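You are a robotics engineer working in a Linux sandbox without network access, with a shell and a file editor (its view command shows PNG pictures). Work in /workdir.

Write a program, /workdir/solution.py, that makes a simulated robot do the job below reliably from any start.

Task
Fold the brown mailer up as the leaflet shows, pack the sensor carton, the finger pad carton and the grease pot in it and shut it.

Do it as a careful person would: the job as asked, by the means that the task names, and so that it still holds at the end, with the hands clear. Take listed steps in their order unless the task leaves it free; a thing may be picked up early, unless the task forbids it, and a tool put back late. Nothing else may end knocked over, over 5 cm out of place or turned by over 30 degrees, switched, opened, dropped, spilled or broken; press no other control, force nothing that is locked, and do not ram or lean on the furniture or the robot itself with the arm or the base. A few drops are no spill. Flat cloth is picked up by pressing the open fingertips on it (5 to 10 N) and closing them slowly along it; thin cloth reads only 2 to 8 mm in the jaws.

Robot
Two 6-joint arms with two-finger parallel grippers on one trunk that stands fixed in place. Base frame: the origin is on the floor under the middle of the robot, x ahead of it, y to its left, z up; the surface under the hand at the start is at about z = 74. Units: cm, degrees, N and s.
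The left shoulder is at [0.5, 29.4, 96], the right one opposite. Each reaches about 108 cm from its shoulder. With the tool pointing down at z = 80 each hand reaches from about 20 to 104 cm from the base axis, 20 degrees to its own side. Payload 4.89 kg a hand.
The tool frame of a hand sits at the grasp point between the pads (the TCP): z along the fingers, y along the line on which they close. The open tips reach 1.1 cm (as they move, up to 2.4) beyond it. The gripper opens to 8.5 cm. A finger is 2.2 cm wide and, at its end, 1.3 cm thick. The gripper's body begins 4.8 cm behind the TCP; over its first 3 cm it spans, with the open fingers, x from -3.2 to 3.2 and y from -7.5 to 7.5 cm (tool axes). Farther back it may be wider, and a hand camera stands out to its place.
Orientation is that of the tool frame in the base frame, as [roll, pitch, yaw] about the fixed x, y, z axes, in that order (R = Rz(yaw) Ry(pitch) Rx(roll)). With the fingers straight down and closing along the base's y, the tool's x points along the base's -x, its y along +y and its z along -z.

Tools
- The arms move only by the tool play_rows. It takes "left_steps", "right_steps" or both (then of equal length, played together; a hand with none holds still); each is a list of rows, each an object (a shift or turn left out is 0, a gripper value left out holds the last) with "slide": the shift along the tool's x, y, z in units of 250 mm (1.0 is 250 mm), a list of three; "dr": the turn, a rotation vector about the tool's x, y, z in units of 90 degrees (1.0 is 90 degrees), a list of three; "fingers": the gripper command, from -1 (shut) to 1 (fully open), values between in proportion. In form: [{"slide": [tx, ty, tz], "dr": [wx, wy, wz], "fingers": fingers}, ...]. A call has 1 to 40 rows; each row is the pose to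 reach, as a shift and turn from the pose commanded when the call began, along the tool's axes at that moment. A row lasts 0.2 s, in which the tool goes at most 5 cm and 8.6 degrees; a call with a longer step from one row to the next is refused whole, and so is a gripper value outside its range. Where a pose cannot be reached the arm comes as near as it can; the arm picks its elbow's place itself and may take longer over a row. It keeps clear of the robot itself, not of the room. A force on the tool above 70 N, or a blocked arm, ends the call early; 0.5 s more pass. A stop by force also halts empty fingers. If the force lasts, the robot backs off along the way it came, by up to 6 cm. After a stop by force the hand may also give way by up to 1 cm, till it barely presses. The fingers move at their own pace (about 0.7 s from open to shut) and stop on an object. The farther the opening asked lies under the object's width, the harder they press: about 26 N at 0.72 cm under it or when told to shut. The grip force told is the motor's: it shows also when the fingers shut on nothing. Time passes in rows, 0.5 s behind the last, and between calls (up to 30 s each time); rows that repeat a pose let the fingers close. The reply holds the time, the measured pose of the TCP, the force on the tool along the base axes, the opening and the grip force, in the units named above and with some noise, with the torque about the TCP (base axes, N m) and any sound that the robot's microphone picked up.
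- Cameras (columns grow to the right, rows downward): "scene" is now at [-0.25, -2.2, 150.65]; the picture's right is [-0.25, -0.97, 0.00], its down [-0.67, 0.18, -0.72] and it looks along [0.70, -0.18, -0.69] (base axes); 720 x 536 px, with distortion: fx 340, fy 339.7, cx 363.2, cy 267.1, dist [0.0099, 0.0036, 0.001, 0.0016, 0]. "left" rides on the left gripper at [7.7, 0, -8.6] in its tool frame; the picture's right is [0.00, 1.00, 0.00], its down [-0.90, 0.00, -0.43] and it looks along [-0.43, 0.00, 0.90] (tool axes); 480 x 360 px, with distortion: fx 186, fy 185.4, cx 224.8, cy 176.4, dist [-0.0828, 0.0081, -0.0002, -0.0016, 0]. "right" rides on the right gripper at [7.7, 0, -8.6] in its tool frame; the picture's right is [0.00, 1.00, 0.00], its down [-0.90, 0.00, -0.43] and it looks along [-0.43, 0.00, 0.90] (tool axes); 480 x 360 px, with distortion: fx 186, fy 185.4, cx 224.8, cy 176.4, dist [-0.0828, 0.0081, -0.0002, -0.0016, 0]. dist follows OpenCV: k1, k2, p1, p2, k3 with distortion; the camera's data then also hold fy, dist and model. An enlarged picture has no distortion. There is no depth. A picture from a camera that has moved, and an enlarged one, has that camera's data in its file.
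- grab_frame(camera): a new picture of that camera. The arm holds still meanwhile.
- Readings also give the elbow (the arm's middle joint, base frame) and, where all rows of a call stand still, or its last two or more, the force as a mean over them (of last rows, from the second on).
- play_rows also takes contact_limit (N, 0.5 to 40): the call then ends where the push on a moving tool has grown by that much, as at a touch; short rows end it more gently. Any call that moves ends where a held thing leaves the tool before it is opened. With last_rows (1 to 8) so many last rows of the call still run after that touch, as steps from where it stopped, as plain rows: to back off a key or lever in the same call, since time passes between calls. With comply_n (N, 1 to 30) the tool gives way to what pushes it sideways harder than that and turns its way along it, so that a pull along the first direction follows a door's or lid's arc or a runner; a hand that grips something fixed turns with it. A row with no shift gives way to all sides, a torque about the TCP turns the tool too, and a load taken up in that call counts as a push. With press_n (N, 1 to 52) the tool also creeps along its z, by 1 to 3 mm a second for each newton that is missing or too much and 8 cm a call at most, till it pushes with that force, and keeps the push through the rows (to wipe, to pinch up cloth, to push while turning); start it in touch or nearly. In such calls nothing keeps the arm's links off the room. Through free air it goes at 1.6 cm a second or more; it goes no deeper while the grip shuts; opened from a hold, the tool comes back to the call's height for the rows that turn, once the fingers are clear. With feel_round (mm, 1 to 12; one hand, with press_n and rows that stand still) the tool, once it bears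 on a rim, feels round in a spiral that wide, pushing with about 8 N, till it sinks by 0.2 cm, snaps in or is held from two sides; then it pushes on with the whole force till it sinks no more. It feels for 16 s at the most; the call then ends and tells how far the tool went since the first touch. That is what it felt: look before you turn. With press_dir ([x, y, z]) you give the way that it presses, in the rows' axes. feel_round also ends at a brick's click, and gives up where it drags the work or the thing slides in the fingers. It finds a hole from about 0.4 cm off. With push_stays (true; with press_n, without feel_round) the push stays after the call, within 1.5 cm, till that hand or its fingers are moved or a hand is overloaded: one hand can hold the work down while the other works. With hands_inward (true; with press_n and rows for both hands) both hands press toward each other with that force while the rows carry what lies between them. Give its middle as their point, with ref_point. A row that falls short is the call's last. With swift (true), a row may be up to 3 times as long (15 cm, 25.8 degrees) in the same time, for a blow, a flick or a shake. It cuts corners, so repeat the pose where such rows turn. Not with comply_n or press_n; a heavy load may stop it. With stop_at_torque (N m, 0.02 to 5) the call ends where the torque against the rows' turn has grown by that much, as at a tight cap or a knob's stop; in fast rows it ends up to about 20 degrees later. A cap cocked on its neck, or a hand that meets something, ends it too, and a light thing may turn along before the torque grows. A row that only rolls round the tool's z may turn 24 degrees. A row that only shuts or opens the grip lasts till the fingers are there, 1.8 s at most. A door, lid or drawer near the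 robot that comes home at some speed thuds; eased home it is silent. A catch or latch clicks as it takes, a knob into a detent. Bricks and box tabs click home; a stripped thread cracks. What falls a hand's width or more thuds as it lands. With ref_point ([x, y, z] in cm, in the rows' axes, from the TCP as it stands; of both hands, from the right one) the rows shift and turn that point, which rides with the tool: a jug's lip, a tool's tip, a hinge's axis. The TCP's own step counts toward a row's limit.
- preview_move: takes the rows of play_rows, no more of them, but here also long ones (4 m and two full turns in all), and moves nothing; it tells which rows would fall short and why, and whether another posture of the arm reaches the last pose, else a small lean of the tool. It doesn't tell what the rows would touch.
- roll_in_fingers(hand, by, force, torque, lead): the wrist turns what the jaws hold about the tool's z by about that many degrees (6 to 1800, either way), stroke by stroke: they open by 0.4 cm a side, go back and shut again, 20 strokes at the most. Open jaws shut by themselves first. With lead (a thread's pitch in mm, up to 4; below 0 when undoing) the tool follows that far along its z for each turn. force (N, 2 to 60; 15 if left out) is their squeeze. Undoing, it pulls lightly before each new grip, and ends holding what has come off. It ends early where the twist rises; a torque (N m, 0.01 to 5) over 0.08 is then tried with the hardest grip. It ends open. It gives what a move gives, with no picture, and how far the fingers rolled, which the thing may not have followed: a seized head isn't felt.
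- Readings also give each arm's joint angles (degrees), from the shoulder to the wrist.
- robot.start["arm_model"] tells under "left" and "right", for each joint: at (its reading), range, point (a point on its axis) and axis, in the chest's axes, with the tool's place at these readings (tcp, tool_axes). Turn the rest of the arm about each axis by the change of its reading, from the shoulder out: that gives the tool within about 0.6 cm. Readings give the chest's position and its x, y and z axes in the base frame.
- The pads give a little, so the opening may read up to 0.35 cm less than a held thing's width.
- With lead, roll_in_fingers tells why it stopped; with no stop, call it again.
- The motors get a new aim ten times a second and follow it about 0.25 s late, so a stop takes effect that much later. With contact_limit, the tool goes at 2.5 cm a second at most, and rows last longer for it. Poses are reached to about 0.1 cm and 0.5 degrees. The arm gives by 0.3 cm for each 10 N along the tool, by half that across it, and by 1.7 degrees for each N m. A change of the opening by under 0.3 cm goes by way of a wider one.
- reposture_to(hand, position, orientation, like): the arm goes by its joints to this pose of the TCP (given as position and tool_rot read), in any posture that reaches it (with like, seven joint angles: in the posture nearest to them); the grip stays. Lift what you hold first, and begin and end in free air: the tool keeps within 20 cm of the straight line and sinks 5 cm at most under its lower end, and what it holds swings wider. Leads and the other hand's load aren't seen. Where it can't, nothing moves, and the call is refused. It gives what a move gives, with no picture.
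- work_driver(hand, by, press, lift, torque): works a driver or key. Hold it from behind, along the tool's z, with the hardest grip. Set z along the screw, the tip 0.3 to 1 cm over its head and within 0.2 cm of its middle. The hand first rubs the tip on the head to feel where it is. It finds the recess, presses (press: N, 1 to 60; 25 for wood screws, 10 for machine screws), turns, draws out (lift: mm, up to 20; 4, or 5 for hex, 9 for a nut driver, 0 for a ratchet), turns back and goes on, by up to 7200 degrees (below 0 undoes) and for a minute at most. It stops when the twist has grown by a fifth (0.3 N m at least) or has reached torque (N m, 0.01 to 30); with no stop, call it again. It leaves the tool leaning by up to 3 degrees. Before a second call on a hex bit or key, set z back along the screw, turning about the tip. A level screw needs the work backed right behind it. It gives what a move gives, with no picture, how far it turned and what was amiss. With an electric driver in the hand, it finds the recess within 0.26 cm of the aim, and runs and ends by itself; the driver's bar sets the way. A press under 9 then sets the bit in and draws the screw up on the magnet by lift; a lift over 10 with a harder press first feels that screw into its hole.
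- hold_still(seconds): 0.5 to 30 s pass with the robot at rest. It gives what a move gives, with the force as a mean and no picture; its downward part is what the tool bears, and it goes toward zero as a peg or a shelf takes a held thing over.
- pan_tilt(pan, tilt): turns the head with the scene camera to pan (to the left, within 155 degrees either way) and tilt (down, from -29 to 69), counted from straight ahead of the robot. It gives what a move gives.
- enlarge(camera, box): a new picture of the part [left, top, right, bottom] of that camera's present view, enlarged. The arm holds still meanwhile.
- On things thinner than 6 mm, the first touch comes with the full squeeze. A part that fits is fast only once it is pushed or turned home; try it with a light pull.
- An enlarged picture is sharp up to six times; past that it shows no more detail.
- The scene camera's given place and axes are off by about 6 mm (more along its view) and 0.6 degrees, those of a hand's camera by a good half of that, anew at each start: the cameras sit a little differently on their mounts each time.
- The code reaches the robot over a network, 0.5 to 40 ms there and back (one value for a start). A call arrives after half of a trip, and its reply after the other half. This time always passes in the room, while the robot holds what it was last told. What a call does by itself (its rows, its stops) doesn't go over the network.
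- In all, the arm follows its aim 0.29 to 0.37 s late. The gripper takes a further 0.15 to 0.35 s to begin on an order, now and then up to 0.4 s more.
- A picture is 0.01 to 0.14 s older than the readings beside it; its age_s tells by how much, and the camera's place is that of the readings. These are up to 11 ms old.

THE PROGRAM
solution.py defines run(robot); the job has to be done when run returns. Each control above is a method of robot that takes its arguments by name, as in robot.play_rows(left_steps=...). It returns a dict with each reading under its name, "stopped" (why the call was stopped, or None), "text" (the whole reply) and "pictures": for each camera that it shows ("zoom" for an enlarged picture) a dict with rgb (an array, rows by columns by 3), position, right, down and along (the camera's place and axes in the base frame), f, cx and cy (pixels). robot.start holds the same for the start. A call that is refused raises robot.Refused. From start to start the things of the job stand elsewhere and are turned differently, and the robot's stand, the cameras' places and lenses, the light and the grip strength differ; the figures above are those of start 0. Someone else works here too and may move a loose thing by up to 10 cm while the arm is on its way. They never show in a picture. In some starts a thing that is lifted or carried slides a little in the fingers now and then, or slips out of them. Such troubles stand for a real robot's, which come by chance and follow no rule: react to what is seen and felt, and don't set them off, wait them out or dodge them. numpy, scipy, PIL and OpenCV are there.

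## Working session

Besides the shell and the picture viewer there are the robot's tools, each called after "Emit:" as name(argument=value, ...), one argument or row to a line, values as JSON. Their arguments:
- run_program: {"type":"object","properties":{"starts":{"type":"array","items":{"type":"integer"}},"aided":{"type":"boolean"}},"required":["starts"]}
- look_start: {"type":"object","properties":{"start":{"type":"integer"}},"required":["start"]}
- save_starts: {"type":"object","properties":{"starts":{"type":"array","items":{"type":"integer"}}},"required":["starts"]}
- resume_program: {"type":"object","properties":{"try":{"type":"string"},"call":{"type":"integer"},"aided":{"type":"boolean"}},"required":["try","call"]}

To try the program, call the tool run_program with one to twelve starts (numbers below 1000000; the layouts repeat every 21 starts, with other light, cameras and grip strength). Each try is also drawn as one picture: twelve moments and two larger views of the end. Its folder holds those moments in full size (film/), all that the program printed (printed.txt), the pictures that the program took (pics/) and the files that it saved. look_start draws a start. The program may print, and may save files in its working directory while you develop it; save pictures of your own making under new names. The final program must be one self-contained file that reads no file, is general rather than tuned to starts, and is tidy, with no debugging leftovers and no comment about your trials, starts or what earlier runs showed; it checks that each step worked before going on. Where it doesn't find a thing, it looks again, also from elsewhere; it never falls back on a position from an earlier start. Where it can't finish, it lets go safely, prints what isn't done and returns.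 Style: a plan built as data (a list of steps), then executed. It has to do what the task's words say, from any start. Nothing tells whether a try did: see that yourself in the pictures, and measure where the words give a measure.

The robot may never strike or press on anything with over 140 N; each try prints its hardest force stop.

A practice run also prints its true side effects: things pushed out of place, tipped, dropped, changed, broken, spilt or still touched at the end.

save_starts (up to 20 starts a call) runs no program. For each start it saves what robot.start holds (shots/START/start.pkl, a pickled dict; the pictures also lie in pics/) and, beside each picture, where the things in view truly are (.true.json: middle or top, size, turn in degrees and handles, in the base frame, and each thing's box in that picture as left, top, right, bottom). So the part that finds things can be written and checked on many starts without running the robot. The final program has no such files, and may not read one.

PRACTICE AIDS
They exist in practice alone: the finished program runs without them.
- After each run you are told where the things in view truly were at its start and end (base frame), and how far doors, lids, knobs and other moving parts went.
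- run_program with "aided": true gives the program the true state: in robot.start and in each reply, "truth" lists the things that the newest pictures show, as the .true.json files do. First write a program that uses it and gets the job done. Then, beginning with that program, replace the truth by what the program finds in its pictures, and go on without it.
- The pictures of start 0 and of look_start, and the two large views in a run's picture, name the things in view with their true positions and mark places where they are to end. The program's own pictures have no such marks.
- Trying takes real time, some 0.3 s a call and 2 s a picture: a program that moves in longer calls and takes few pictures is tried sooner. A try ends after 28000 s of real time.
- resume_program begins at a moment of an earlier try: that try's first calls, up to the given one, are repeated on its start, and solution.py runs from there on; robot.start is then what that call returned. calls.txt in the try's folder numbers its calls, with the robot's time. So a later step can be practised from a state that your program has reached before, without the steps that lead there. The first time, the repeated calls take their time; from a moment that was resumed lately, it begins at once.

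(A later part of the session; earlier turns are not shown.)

```bash
cd /workdir; cat src/c_eyes.py
```

```text
# ------------------------------------------------------------------------------------------------------------ seeing

CELL = .5
GRID = np.stack(np.meshgrid(np.arange(10, 135, CELL), np.arange(-110, 110, CELL), indexing='ij'), -1)


def on_grid(values, points):
    """Reads a map of the table's plane at points."""
    index = (np.asarray(points)[..., :2] - GRID[0, 0]) / CELL
    return ndimage.map_coordinates(values, np.moveaxis(index, -1, 0), order=1, mode='nearest')


def sample(image, pixels):
    pixels = np.clip(pixels, -9, 9999).astype(np.float32)
    return cv2.remap(image, pixels[..., 0], pixels[..., 1], cv2.INTER_LINEAR, borderMode=cv2.BORDER_CONSTANT)


def painted(shape, polygons):
    mask = np.zeros(shape[:2], np.uint8)
    for polygon in polygons:
        cv2.fillPoly(mask, [np.round(np.clip(polygon, -9999, 9999) * 8).astype(np.int32)], 1, shift=3)
    return mask.astype(np.float32)


class View:
    """A picture with its camera's place. The mount is that camera's error: a shift and a turn along its own axes."""

    def __init__(self, camera, picture, mount, balls):
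        self.camera, self.mount, self.lens = camera, mount, picture
        self.position = np.array(picture['position'], float)
        self.axes = np.column_stack([picture['right'], picture['down'], picture['along']])
        self.logs = np.log(cv2.GaussianBlur(np.asarray(picture['rgb'], np.float32), (0, 0), .8) + 10)
        self.tone = self.logs @ np.float32([1, .3, -1])
        self.clear = np.pad(np.ones(np.subtract(self.tone.shape, 4), np.float32), 2)
        centres = (balls[:, :3] - self.position) @ self.axes
        for centre, radius in zip(centres, balls[:, 3] * 1.2):
            if centre[2] > radius * 1.2:
                across = unit(np.cross(centre, (0, 1, 0)))
                rim = [centre + radius * (across * cos(a) + np.cross(unit(centre), across) * sin(a))
                       for a in range(0, 360, 30)]
                self.clear *= 1 - painted(self.clear.shape, [self.pixels(np.array(rim))])

    def pixels(self, rays):
        x, y = (np.clip(rays[..., i] / np.maximum(rays[..., 2], .1), -1.9, 1.9) for i in (0, 1))
        lens = self.lens
        if lens.get('dist') is not None:
            k1, k2, p1, p2, k3 = lens['dist']
            r2 = x * x + y * y
            gain = 1 + r2 * (k1 + r2 * (k2 + r2 * k3))
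            x, y = (x * gain + 2 * p1 * x * y + p2 * (r2 + 2 * x * x), y * gain + p1 * (r2 + 2 * y * y) + 2 * p2 * x * y)
        return np.stack([lens['cx'] + lens['f'] * x, lens['cy'] + lens.get('fy', lens['f']) * y], -1) - .5

    def project(self, points, mount=None):
        mount = self.mount if mount is None else mount
        return self.pixels(((points - self.position) @ self.axes - mount[:3]) @ cv2.Rodrigues(np.radians(mount[3:]))[0])

    def scale(self, points):
        """Pixels to a cm at the points."""
        return self.lens['f'] / np.maximum((points - self.position) @ self.axes[:, 2], 1.)

    def plane(self, height):
        """The pixels of the grid's points on a level plane."""
        return self.project(np.dstack([GRID, np.full(GRID.shape[:2], height)]))

    def silhouette(self, faces):
        """Those of the faces' outline points that lie on the visible silhouette, and their outward normals."""
        outlines = [self.project(face) for face in faces]
        mask, pixels = painted(self.tone.shape, outlines), np.vstack(outlines)
        ahead = np.vstack([np.roll(outline, -1, 0) - outline for outline in outlines])
        behind = np.vstack([outline - np.roll(outline, 1, 0) for outline in outlines])
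        lengths = np.linalg.norm(ahead, axis=1) + 1e-6
        normals = ahead[:, ::-1] * (1, -1) / lengths[:, None]
        straight = (ahead * behind).sum(1) > .9 * lengths * np.linalg.norm(behind, axis=1)
        steps = np.maximum(.12 * self.scale(np.vstack(faces)), 1.3)[:, None, None] * np.array([-3, -1, 1, 3])[:, None]
        probes = pixels[:, None] + normals[:, None] * steps
        inward = sample(mask, probes) @ [1, 1, -1, -1]
        keep = straight & (abs(inward) > 1.6) & (sample(self.clear, probes).min(1) > .5)
        return np.flatnonzero(keep), (normals * np.sign(inward)[:, None])[keep]

    def edges(self, image, points, normals, reach):
        """The pixels where an image falls off along the normals within reach of the points, and how steeply."""
        if not len(points):
            return np.zeros((0, 2)), np.zeros(0)
        pixels, step = self.project(points), np.maximum(self.scale(points) * max(.05, reach / 25), .5)
        offsets = np.arange(-31, 32) * step[:, None]
        probes = pixels[:, None] + normals[:, None] * offsets[..., None]
        falls = -ndimage.gaussian_filter1d(sample(image, probes), 2., order=1, axis=1) * 5
        falls *= ndimage.minimum_filter1d(sample(self.clear, probes), 7, axis=1) > .99
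        nearness = np.exp(-.5 * (offsets / (self.scale(points) * reach)[:, None]) ** 2)
        peaks = (falls >= np.roll(falls, 1, 1)) & (falls >= np.roll(falls, -1, 1))
        rows, best = np.arange(len(points)), np.argmax((np.tanh(falls / .25) * nearness * peaks)[:, 1:-1], 1) + 1
        before, peak, after = (falls[rows, best + k] for k in (-1, 0, 1))
        fine = np.clip((after - before) / (2 * (2 * peak - before - after) + 1e-6), -.5, .5)
        return pixels + normals * (offsets[rows, best] + fine * step)[:, None], np.maximum(peak, 0)


def fit_outline(views, images, model, guess, spread, reaches=(1.5, 1., .6, .4, .3, .3)):
    """Fits a model's values, each known to within a spread, so that its silhouette lies on the images' edges.

    The model turns values into faces and the cameras' mounts. Gives the values and the part of the silhouette found.
    """
    guess, spread = np.append(guess, .05), np.append(spread, .05)
    values, support = guess.copy(), 0.
    for reach in reaches:
        faces, mounts = model(values[:-1])
        points, matches = np.vstack(faces), []
        for view, image in zip(views, images):
            view.mount = mounts.get(view.camera, view.mount)
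            index, normals = view.silhouette(faces)
            matches.append((view, index, normals, *view.edges(image, points[index], normals, reach)))

        def misses(trial):
            outlines, trial_mounts = model(trial[:-1])
            dots = np.vstack(outlines)
            return np.concatenate([((found - seen.project(dots[which], trial_mounts.get(seen.camera))) * out).sum(1)
                                   / seen.scale(dots[which]) - trial[-1] for seen, which, out, found, _ in matches])

        strength = np.clip(np.concatenate([match[-1] for match in matches]) / .06 - .3, 0, 1)
        if len(strength) < 12:
            return guess[:-1], 0.
        miss = misses(values)
        slopes = np.column_stack([(misses(values + nudge) - miss) * 100 for nudge in np.diag(spread / 100)])
        change = np.zeros(len(values))
        for _ in range(6):
            weights = strength / (1 + ((miss + slopes @ change) / (reach * .6)) ** 2) ** 2 / (reach * .6) ** 2
            normal = slopes.T @ (slopes * weights[:, None]) + np.eye(len(values))
            change = -np.linalg.solve(normal, slopes.T @ (weights * miss) + (values - guess) / spread)
        values += change * spread
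        support = np.mean(strength * (abs(miss + slopes @ change) < .25))
    return values[:-1], support


def search_mailer(views, folds, height, near=None):
    """Searches the table's plane for the mailer's silhouette, everywhere or round a frame."""
    def slope(image):
        smooth = cv2.GaussianBlur(image, (0, 0), 1.)
        return np.array([cv2.Sobel(smooth, cv2.CV_32F, *order) / 8 for order in ((1, 0), (0, 1))])

    field = 0
    for view in views:
        pixels = view.plane(height)
        slopes = slope(sample(view.tone, pixels)) * cv2.erode(sample(view.clear, pixels), np.ones((5, 5)))
        field = field + slopes / (np.hypot(*slopes) + .03)
    centre = Frame(0, 0, height, 0) if near is None else near
    eye = views[0].position - centre.origin
    allowed = True if near is None else np.linalg.norm(GRID - near[:2], axis=2) < 14
    faces, best = mailer_faces(folds), (-np.inf, None)
    for yaw in centre.yaw + (np.arange(0, 360, 4) if near is None else np.arange(-44, 45, 4)):
        turned = [face @ turn(UP, yaw).T for face in faces]
        shadows = [eye + (face - eye) * (eye[2] / (eye[2] - face[:, 2:])) for face in turned]
        kernels = slope(painted((161, 161), [shadow[:, 1::-1] / CELL + 80 for shadow in shadows]))
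        scores = sum(cv2.filter2D(part, -1, kernel) for part, kernel in zip(field, kernels)) * allowed
        if scores.max() > best[0]:
            best = (scores.max(), Frame(*GRID[np.unravel_index(scores.argmax(), scores.shape)], height, yaw))
    return best[1]


def fit_mailer(views, frame, folds, loose=(), **options):
    """Refines the mailer's frame and the angles of its loose creases; also gives the part of its silhouette found."""
    def unpack(values):
        return Frame(*values[:2], frame.z, values[2]), {**folds, **dict(zip(loose, values[3:]))}

    def model(values):
        trial, angles = unpack(values)
        return [trial.point(face) for face in mailer_faces(angles)], {}

    guess = [frame.x, frame.y, frame.yaw, *(folds.get(name, 0.) for name in loose)]
    values, support = fit_outline(views, [view.tone for view in views], model, guess, [2, 2, 5] + [8] * len(loose),
                                  **options)
    return *unpack(values), support


def footprint(frame, folds):
    """The map of the table's plane under the mailer."""
    return painted(GRID.shape, [((frame.point(face)[:, :2] - GRID[0, 0]) / CELL)[:, ::-1]
                                for face in mailer_faces(folds)]) > 0


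def distance_to(cells):
    return ndimage.distance_transform_edt(~cells) * CELL


def against_table(view, bare, height):
    """A view's red, blue and brightness, as logarithms relative to the cells of the map where the table is bare."""
    pixels = view.plane(height)
    seen = bare & (sample(view.clear, pixels) > .99)
    logs = view.logs - np.median(sample(view.logs, pixels)[seen] if seen.sum() > 100 else view.logs.reshape(-1, 3), 0)
    return logs[..., 0] - logs[..., 1], logs[..., 2] - logs[..., 1], logs[..., 1]


def near_sides(votes, frame):
    """The map of what lies behind those two edges of the table that face the robot."""
    steps = np.arange(-75, 75.)
    square, best = np.stack(np.meshgrid(steps, steps, [0], indexing='ij'), -1)[:, :, 0], (-np.inf, None)
    for yaw in heading(frame) - np.arange(0, 90, 1.):
        corner = frame._replace(yaw=yaw)
        sums = np.pad(on_grid(votes, corner.point(square)).cumsum(0).cumsum(1), ((1, 0), (1, 0)))
        far, left = 90, 90
        for _ in range(2):
            inner = sums[far, left] - sums[:75, [left]] - sums[far, :75] + sums[:75, :75]
            near, right = np.unravel_index(inner.argmax(), inner.shape)
            outer = sums[76:, 76:] - sums[near, 76:] - sums[76:, [right]] + sums[near, right]
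            far, left = np.add(np.unravel_index(outer.argmax(), outer.shape), 76)
        if outer.max() > best[0]:
            best = (outer.max(), Frame(*corner.point([near - 75.5, right - 75.5, 0]), yaw))
    return (((GRID - best[1][:2]) @ best[1].axes[:2, :2]) > 0).all(2)


def map_table(views, frame):
    """Maps the free part of the table top, the place of the flat blank included."""
    beside = distance_to(footprint(frame, {}))
    votes = 0
    for view in views:
        pixels = view.plane(frame.z)
        red, blue, light = (sample(image, pixels) for image in against_table(view, abs(beside - 4) < 2, frame.z))
        seen = sample(view.clear, pixels) > .99
        plain = ((abs(cv2.GaussianBlur(red - blue, (0, 0), 1.)) < .09) & (light > -.55) & (light < .25)
                 & (ndimage.gaussian_gradient_magnitude(light, 1.) < .03))
        labels = ndimage.label(ndimage.binary_opening(plain & seen, np.ones((4, 4))) | (beside < 3))[0]
        joined = (labels == labels[beside == 0].max()) & (plain | (beside < 2))
        votes = votes + np.where(ndimage.binary_dilation(joined, iterations=2), 1., np.where(plain, -.4, -1.)) * seen
    top = ((votes > 0) | (beside < 2)) & near_sides(np.clip(votes, -1, 1), frame)
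    labels = ndimage.label(ndimage.binary_closing(top, np.ones((3, 3))))[0]
    return labels == labels[beside == 0].max()


def item_images(view, item, bare, height):
    """How much each pixel has an item's colour, and how much it has that colour or belongs to its pale top."""
    red, blue, light = against_table(view, bare, height)
    strength = {'red': red - .05 + np.minimum(blue + .08, 0), 'blue': (blue - red) * .9,
                'yellow': (-blue - 1.6 * abs(red)) * 1.6}[item.colour]
    colour = np.clip(strength / .25 - .3, 0, 1) * view.clear
    pale = np.clip(light / .2 - .6, 0, 1) * np.clip(1.8 - (red - blue) / .07, 0, 1) * view.clear
    body = colour if item.round else np.minimum(colour + pale, 1)
    return colour, np.maximum(body, ndimage.binary_fill_holes(body > .5))


def find_item(view, item, bare, height, region):
    """Looks for an item in a region of the map; gives how well it fits, from 0 to 1, and its frame."""
    colour, body = item_images(view, item, bare, height)
    blobs = cv2.GaussianBlur(sample(colour, view.plane(height + item.height / 2)), (0, 0), 1.8 / CELL)
    peaks = (blobs == ndimage.maximum_filter(blobs, 9)) & (blobs > .04) & region
    faces, found = item.faces(), (0., None)
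    corners = np.array([face[0] for face in faces[1:]])
    corners = np.vstack([corners, corners + UP * item.height])
    steps = np.arange(-9, 9.1, .2)

    def model(values):
        return [Frame(*values[:2], height, values[2]).point(face) for face in faces], {}

    for x, y in GRID[peaks][np.argsort(-blobs[peaks])[:6]]:
        centre = np.array([x, y, height + item.height / 2])
        pixel, scale = view.project(centre), view.scale(centre)
        window = pixel + np.stack(np.meshgrid(steps, steps), -1) * scale
        shows, clear, tinted = (sample(image, window) > .5 for image in (body, view.clear, colour))
        labels = ndimage.label(ndimage.binary_closing(shows, np.ones((3, 3))))[0]
        blob = np.isin(labels, labels[30:61, 30:61][tinted[30:61, 30:61]]) & (labels > 0)
        weights = np.where(clear, 1., .3) * np.where(tinted, 1.5, 1.)

        def match(frame):
            """The overlap of the blob with the item's silhouette."""
            hull = cv2.convexHull(((view.project(frame.point(corners)) - pixel) / scale * 5 + 45).astype(np.float32))
            inside = painted(blob.shape, [hull[:, 0]]) > 0
            return weights[inside & blob].sum() / weights[inside | blob].sum()

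        best = Frame(x, y, height, 0.)
        for step in (1.2, .6, .3):
            best = max((Frame(best.x + dx, best.y + dy, height, yaw) for dx in (-step, 0, step) for dy in (-step, 0, step)
                        for yaw in range(0, 1 if item.round else 180, 15)), key=match)
        values, _ = fit_outline([view], [body], model, [best.x, best.y, best.yaw], [1, 1, 15], (.6, .4, .3))
        refined = Frame(*values[:2], height, values[2])
        best = refined if match(refined) > match(best) - .05 else best
        found = max(found, (match(best), best), key=lambda each: each[0])
    return found
```

```bash
cd /workdir; cat src/d_rig.py src/e_plans.py
```

```text
# ------------------------------------------------------------------------------------------------------------ moving

def stepped(start, poses, speed=4.5, spin=8.):
    """The rows from a start through the poses, with at most speed cm and spin degrees from one to the next."""
    rows = []
    for pose in poses:
        count = max(np.linalg.norm(pose.p - start.p) / speed, np.linalg.norm(rotation_between(start.R, pose.R)) / spin)
        count = max(1, math.ceil(count - 1e-6))
        rows += [start.toward(pose, (k + 1) / count) for k in range(count)]
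        start = pose
    return rows


def crossing(side, start, goal):
    """The waypoints from one pose to another that keep the wrist's roll inside its range."""
    middle = (start.p + goal.p) / 2
    unwound = Pose(middle, attitude(arm_base(side) - middle), goal.opening)
    return [goal] if reachable(side, stepped(start, [goal]), 0.) else [unwound, goal]


class Rig:
    """The robot's two arms and its cameras, in the base frame."""

    def __init__(self, robot):
        self.robot, self.reading = robot, robot.start
        self.aims = {side: self.pose(side) for side in NAMES}
        self.lenses = dict(robot.start['pictures'])
        self.lens_poses = dict(self.aims)
        self.mounts = {camera: np.zeros(6) for camera in self.lenses}
        self.clicks = 0

    def pose(self, side):
        name = NAMES[side]
        R = Rotation.from_euler('xyz', self.reading[f'{name}_tool_rot'], degrees=True).as_matrix()
        return Pose(np.array(self.reading[f'{name}_position'], float), R, min(self.reading[f'{name}_opening'], 8.5))

    def force(self, side):
        return np.array(self.reading[f'{NAMES[side]}_wrist_force'], float)

    def call(self, tool, **arguments):
        try:
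            reply = getattr(self.robot, tool)(**arguments)
        except self.robot.Refused as refusal:
            raise Trouble(f'{tool} was refused: {refusal}') from refusal
        if 'left_position' in reply:
            self.reading = reply
        self.clicks += reply['text'].count('click')
        noted(self, tool, reply)  #D
        return reply

    def sync(self, side):
        """Takes the hand's measured pose as the one that the next rows start from."""
        self.aims[side] = self.pose(side)._replace(opening=self.aims[side].opening)

    def is_safe(self, paths):
        """Whether the arms can follow the paths without meeting each other."""
        poses = dict(self.aims)
        for k in range(max(map(len, paths.values()))):
            poses.update({side: path[k] for side, path in paths.items() if k < len(path)})
            if gap(*(arm_balls(side, pose) for side, pose in poses.items())) < -.8:
                return False
        return all(reachable(side, path, 0.) for side, path in paths.items())

    def play(self, paths, **options):
        """Plays each hand's rows; gives the reason if they were stopped."""
        if not self.is_safe(paths):
            unsafe(self, paths)  #D
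            raise Trouble('the arms cannot take that way')
        length = max(map(len, paths.values()))
        paths = {side: path + path[-1:] * (length - len(path)) for side, path in paths.items()}
        for first in range(0, length, 40):
            steps = {}
            for side, path in paths.items():
                aim = self.aims[side]
                steps[f'{NAMES[side]}_steps'] = [
                    {'slide': ((pose.p - aim.p) @ aim.R / 25).tolist(), 'dr': (rotation_between(aim.R, pose.R) / 90).tolist(),
                     **({} if options else {'fingers': float(np.clip(pose.opening / 4.25 - 1, -1, 1))})}
                    for pose in path[first:first + 40]]
                self.aims[side] = path[first:first + 40][-1]
            stopped = self.call('play_rows', **steps, **options)['stopped']
            if stopped or 'press_n' in options:
                for side in paths:
                    self.sync(side)
            if stopped:
                return stopped
        return None

    def move(self, side, poses, speed=4.5, spin=8., hold=0, **options):
        rows = stepped(self.aims[side], poses, speed, spin)
        return self.play({side: rows + rows[-1:] * hold}, **options)

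    def route(self, side, goal, height):
        """The three legs of a way that goes up to a height, across, and down to a goal."""
        start = self.aims[side]
        up, over = start.raised(height), goal.raised(height)
        return stepped(start, [up]), stepped(up, crossing(side, up, over)), stepped(over, [goal], 3.5) + [goal] * 2

    def travel(self, goals, height):
        """Takes hands through free air to their goals: together if they can, else in turn."""
        legs = {side: self.route(side, goal, height) for side, goal in goals.items()}
        lengths = np.max([list(map(len, route)) for route in legs.values()], 0)
        paths = {side: [row for leg, length in zip(route, lengths) for row in leg + leg[-1:] * (length - len(leg))]
                 for side, route in legs.items()}
        if len(goals) > 1 and not self.is_safe(paths):
            for side in sorted(goals, key=lambda each: not self.is_safe({each: paths[each]})):
                self.travel({side: goals[side]}, height)
        elif self.play(paths):
            raise Trouble('a hand met something on its way')
        for side in goals:
            self.sync(side)

    def wait(self, seconds):
        self.call('hold_still', seconds=seconds)

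    def touch(self, side, depth=3., force=3.):
        """Lowers a hand till it touches something."""
        if not self.move(side, [self.aims[side].shifted(-UP * depth)], .15, contact_limit=force):
            raise Trouble('there was nothing under the fingers')

    def pressing(self, side, force):
        """The options of a call in which a hand presses straight down."""
        return {'press_n': force, 'press_dir': (-UP @ self.aims[side].R).tolist()}

    def hold_down(self, side, force=42., preload=np.zeros(3)):
        """Lowers a hand onto the card and leaves it pressing there, with no sideways push but the preload."""
        self.touch(side)
        options = dict(self.pressing(side, force), push_stays=True)
        inward = unit((arm_base(side) - self.aims[side].p) * (1, 1, 0))
        self.move(side, [self.aims[side].shifted(inward * .2)], .06, hold=4, **options)
        sideways = (self.force(side) - preload) * (1, 1, 0)
        if np.linalg.norm(sideways) > 3:
            self.move(side, [self.aims[side].shifted(sideways / 40)], .06, hold=2, **options)

    def let_go(self, side):
        """Lifts a hand that presses on something."""
        above = self.aims[side].shifted(UP * 3.6)
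        if self.move(side, [above], .6, hold=2):
            self.move(side, [above], .6, hold=2)
        self.sync(side)

    def view(self, camera, picture):
        balls = np.vstack([arm_balls(side, self.pose(side)) for side in NAMES])
        seen(self, camera, picture, balls)  #D
        return View(camera, picture, self.mounts[camera], balls)

    def grab(self, camera):
        self.lenses[camera] = self.call('grab_frame', camera=camera)['pictures'][camera]
        self.lens_poses.update({side: self.pose(side) for side, name in NAMES.items() if name == camera})
        return self.view(camera, self.lenses[camera])

    def face(self, point):
        """Turns the head toward a point and takes a picture."""
        offset = np.subtract(point[:3], self.lenses['scene']['position'])
        self.call('pan_tilt', pan=heading(offset), tilt=min(heading((math.hypot(*offset[:2]), -offset[2])), 69.))
        return self.grab('scene')

    def zoom(self, camera, points):
        """An enlarged picture of the part of a camera's view that holds the points."""
        lens = self.lenses[camera]
        for side, name in NAMES.items():
            if name == camera:
                then, now = self.lens_poses[side], self.pose(side)
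                points = then.p + (points - now.p) @ now.R @ then.R.T
        pixels = View(camera, lens, self.mounts[camera], np.zeros((0, 4))).project(points)
        whole = np.array(lens['rgb'].shape[1::-1])
        half = whole / 2 * np.clip((np.ptp(pixels, axis=0) / whole).max(), 1 / 6, 1)
        centre = np.clip((pixels.min(0) + pixels.max(0)) / 2, half, whole - half)
        box = [int(edge) for edge in (*(centre - half), *(centre + half))]
        return self.view(camera, self.call('enlarge', camera=camera, box=box)['pictures']['zoom'])


# ---------------------------------------------------------------------------------------------------------- planning

def shortfall(values, wanted):
    return np.maximum(wanted - np.asarray(values), 0)


def depth_in(cells):
    """How deep each cell lies inside the marked ones; below 0 outside."""
    return distance_to(~cells) - distance_to(cells)


class Table:
    """The free part of the table top, what stands on it, and where the items were last seen."""

    def __init__(self, top, items):
        self.items = items
        self.bare = top
        for frame in items.values():
            top = top | (np.linalg.norm(GRID - frame[:2], axis=2) < 6.5) & (self.hull(self.bare) > 0)
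        top = ndimage.binary_closing(top, np.ones((5, 5)))
        self.room = depth_in(top)
        self.inside = self.hull(top)
        self.clearance = depth_in(top | (self.inside < 3))

    @staticmethod
    def hull(cells):
        return depth_in(painted(cells.shape, [cv2.convexHull(cv2.findNonZero(cells.astype(np.uint8)))[:, 0]]) > 0)

    def headroom(self, balls, height):
        """The least gap between balls and what stands on the table, taken to rise steeply from its foot."""
        above = np.maximum(balls[:, 2] - balls[:, 3] - height - 5, 0)
        return (on_grid(self.clearance, balls) - balls[:, 3] + above * .5).min()


def near_side(frame):
    return 1 if frame.y < 15 else -1


def choose_work_frame(table, frame):
    """The place where the blank lies on free table, facing the robot, and both hands reach all round it."""
    near = near_side(frame)
    stretches = [(side, pose) for side in NAMES for pose in (
        ear_sweep(side, 1)[0], ear_sweep(side, 1)[1], ear_sweep(side, -1)[0], astride_wall(side, 11, 45, 4.5, 9),
        outer_pad(side, np.array([side * 20.6, -2.5, 9]), 5, 5.), behind_wing(side, 0), on_lid(side))]
    stretches += [(near, pushing(np.array([near, 26, 12.]), (0, 1, 0), attitude(FRONT)))]
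    footing = np.array([(u, v, 0) for u, v in ((-14, -5), (14, -5), (-20, -2.5), (20, -2.5), (2.6 * near, -11))])
    elbow_room = np.array([(u, 28.5, 0) for u in (-3, 0, 3)] + [(u, v, 0) for u in (-24, 24) for v in (-4, 2)])
    choices = []
    for x, y, slant in itertools.product(np.arange(46, 72, 1.), np.arange(10, 35, 1.), (10, 15, 20, 25)):
        trial = Frame(x, -near * y, frame.z, -90 - near * slant)
        cost = (.7 * shortfall(on_grid(table.room, trial.point(BLANK)).min(), 2.)
                + 3 * shortfall(on_grid(table.room, trial.point(footing)).min(), 2.)
                + 2 * shortfall(on_grid(table.clearance, trial.point(np.vstack([BLANK, elbow_room]))).min(), 3.)
                + .15 * abs(slant - 15) + .3 * shortfall(26, y) + .02 * math.dist(trial[:2], frame[:2]))
        choices.append((cost, trial))
    best = (np.inf, None)
    for cost, trial in sorted(choices):
        if cost > best[0]:
            break
        spare = min(posture(side, trial.place(pose)).spare for side, pose in stretches)
        best = min(best, (cost + shortfall(spare, 5.) + 5 * shortfall(spare, 2.), trial))
    return best[1]


def slide_path(start, pivot, spin, goal):
    """The blank's frames as its middle is slid to a pivot, it is turned there, and it is slid on to a goal."""
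    middle = np.array([0, 4.5, 0])
    first, last = start.point(middle)[:2], goal.point(middle)[:2]
    stages = np.array([[*first, 0], [*pivot, 0], [*pivot, spin], [*last, spin]])
    rows = np.vstack([np.linspace(a, b, 2 + int(np.linalg.norm((b - a) / (3, 3, 10))))[1:]
                      for a, b in zip(stages, stages[1:])])
    return [Frame(*Frame(x, y, start.z, start.yaw + turned).point(-middle), start.yaw + turned) for x, y, turned in rows]


def choose_slide(table, start, goal):
    """The best way to slide the blank to a goal: its frames, the hand, and that hand's pose on the blank."""
    spin = wrap(goal.yaw - start.yaw)
    spins = [spin] if abs(spin) < 130 else [spin, spin - math.copysign(360, spin)]
    centre = (start.point([0, 4.5, 0]) + goal.point([0, 4.5, 0]))[:2] / 2
    choices = []
    for dx, dy, spin in itertools.product(np.arange(-16, 17, 2.), np.arange(-16, 17, 2.), spins):
        path = slide_path(start, centre + (dx, dy), spin, goal)
        points = np.array([frame.point(BLANK[::3]) for frame in path])
        cost = (shortfall(on_grid(table.clearance, points), 2.).max(1).sum()
                + .4 * shortfall(on_grid(table.room, points), .5).max(1).sum() + .1 * len(path))
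        choices.append((cost, path))
    for _, path in sorted(choices):
        grips = []
        for side, end, camera in itertools.product(NAMES, NAMES, (1, -1)):
            pose = flap_holder(end, camera, 0., 11.7)._replace(opening=8.2)
            poses = [start.place(pose.raised(14))] + [frame.place(pose) for frame in path]
            if reachable(side, poses, 1.5):
                grips.append((min(posture(side, each).spare for each in poses[::3]), side, pose))
        if grips:
            return path, *max(grips, key=lambda grip: grip[0])[1:]
    raise Trouble('no hand can slide the blank to where it can be folded')


def choose_grasp(item, frame, table, obstacles, upright=False):
    """The hand and pose that take an item with the least lean, clear of the table and of obstacles (balls)."""
    if item.round:
        grips = [(0, frame.yaw + turned, item.width) for turned in range(0, 360, 20)]
    else:
        grips = [(abs(off) + 12 * (turned % 180 > 0), frame.yaw + turned + off, (item.width, item.length)[turned % 180 > 0])
                 for turned in range(0, 360, 90) for off in (0, -10, 10, -20, 20) if not upright or turned % 180 == off == 0]
    choices = []
    for (cost, closing, width), side, lean in itertools.product(grips, NAMES, (0,) if upright else range(0, 61, 10)):
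        camera, home = np.array([-sin(closing), cos(closing), 0]), arm_base(side) - frame.origin
        R = attitude(camera, lean, camera * math.copysign(1, camera @ home))
        pose = tip_at(frame.origin + UP * (.35 + 1.1 * sin(lean)), R, width)._replace(opening=min(width + 2.6, 8.5))
        cost += lean * .7 + np.linalg.norm(home) * .1 + 3 * (1 - camera @ unit(home))
        choices.append((cost, side, pose))
    best = (np.inf, None)
    for cost, side, wide in sorted(choices, key=lambda choice: choice[0]):
        if cost < best[0] and reachable(side, [wide.backed(10), wide, wide.shifted(UP * 4)], 1.):
            for pose in (wide, wide._replace(opening=wide.opening - 1.4)):
                balls = hand_balls(pose)
                body = balls[balls[:, 3] > 1.5]
                total = cost + 20 * shortfall(table.headroom(balls, frame.z), .5) + 8 * (pose is not wide)
                if (total < best[0] and (body[:, 2] - body[:, 3]).min() > frame.z + .3
                        and all(gap(hand_balls(pose.backed(back)), obstacles) > 0 for back in (0, 3, 6))):
                    best = (total, (side, pose))
    return best[1]


def choose_parking(item, table, side, taken):
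    """A free spot near an item that a hand reaches upright, away from the taken cells and the other items."""
    room = np.minimum(np.minimum(table.room, table.inside - 1), distance_to(taken))
    for other, frame in table.items.items():
        if other != item:
            room = np.minimum(room, np.linalg.norm(GRID - frame[:2], axis=2) - 4)
    reach = np.linalg.norm(GRID - arm_base(side)[:2], axis=2)
    cost = (10 * shortfall(room, 6.5) + 10 * shortfall(87, reach) + 10 * shortfall(reach, 34)
            + .3 * np.linalg.norm(GRID - table.items[item][:2], axis=2))
    return GRID[np.unravel_index(cost.argmin(), cost.shape)]
```

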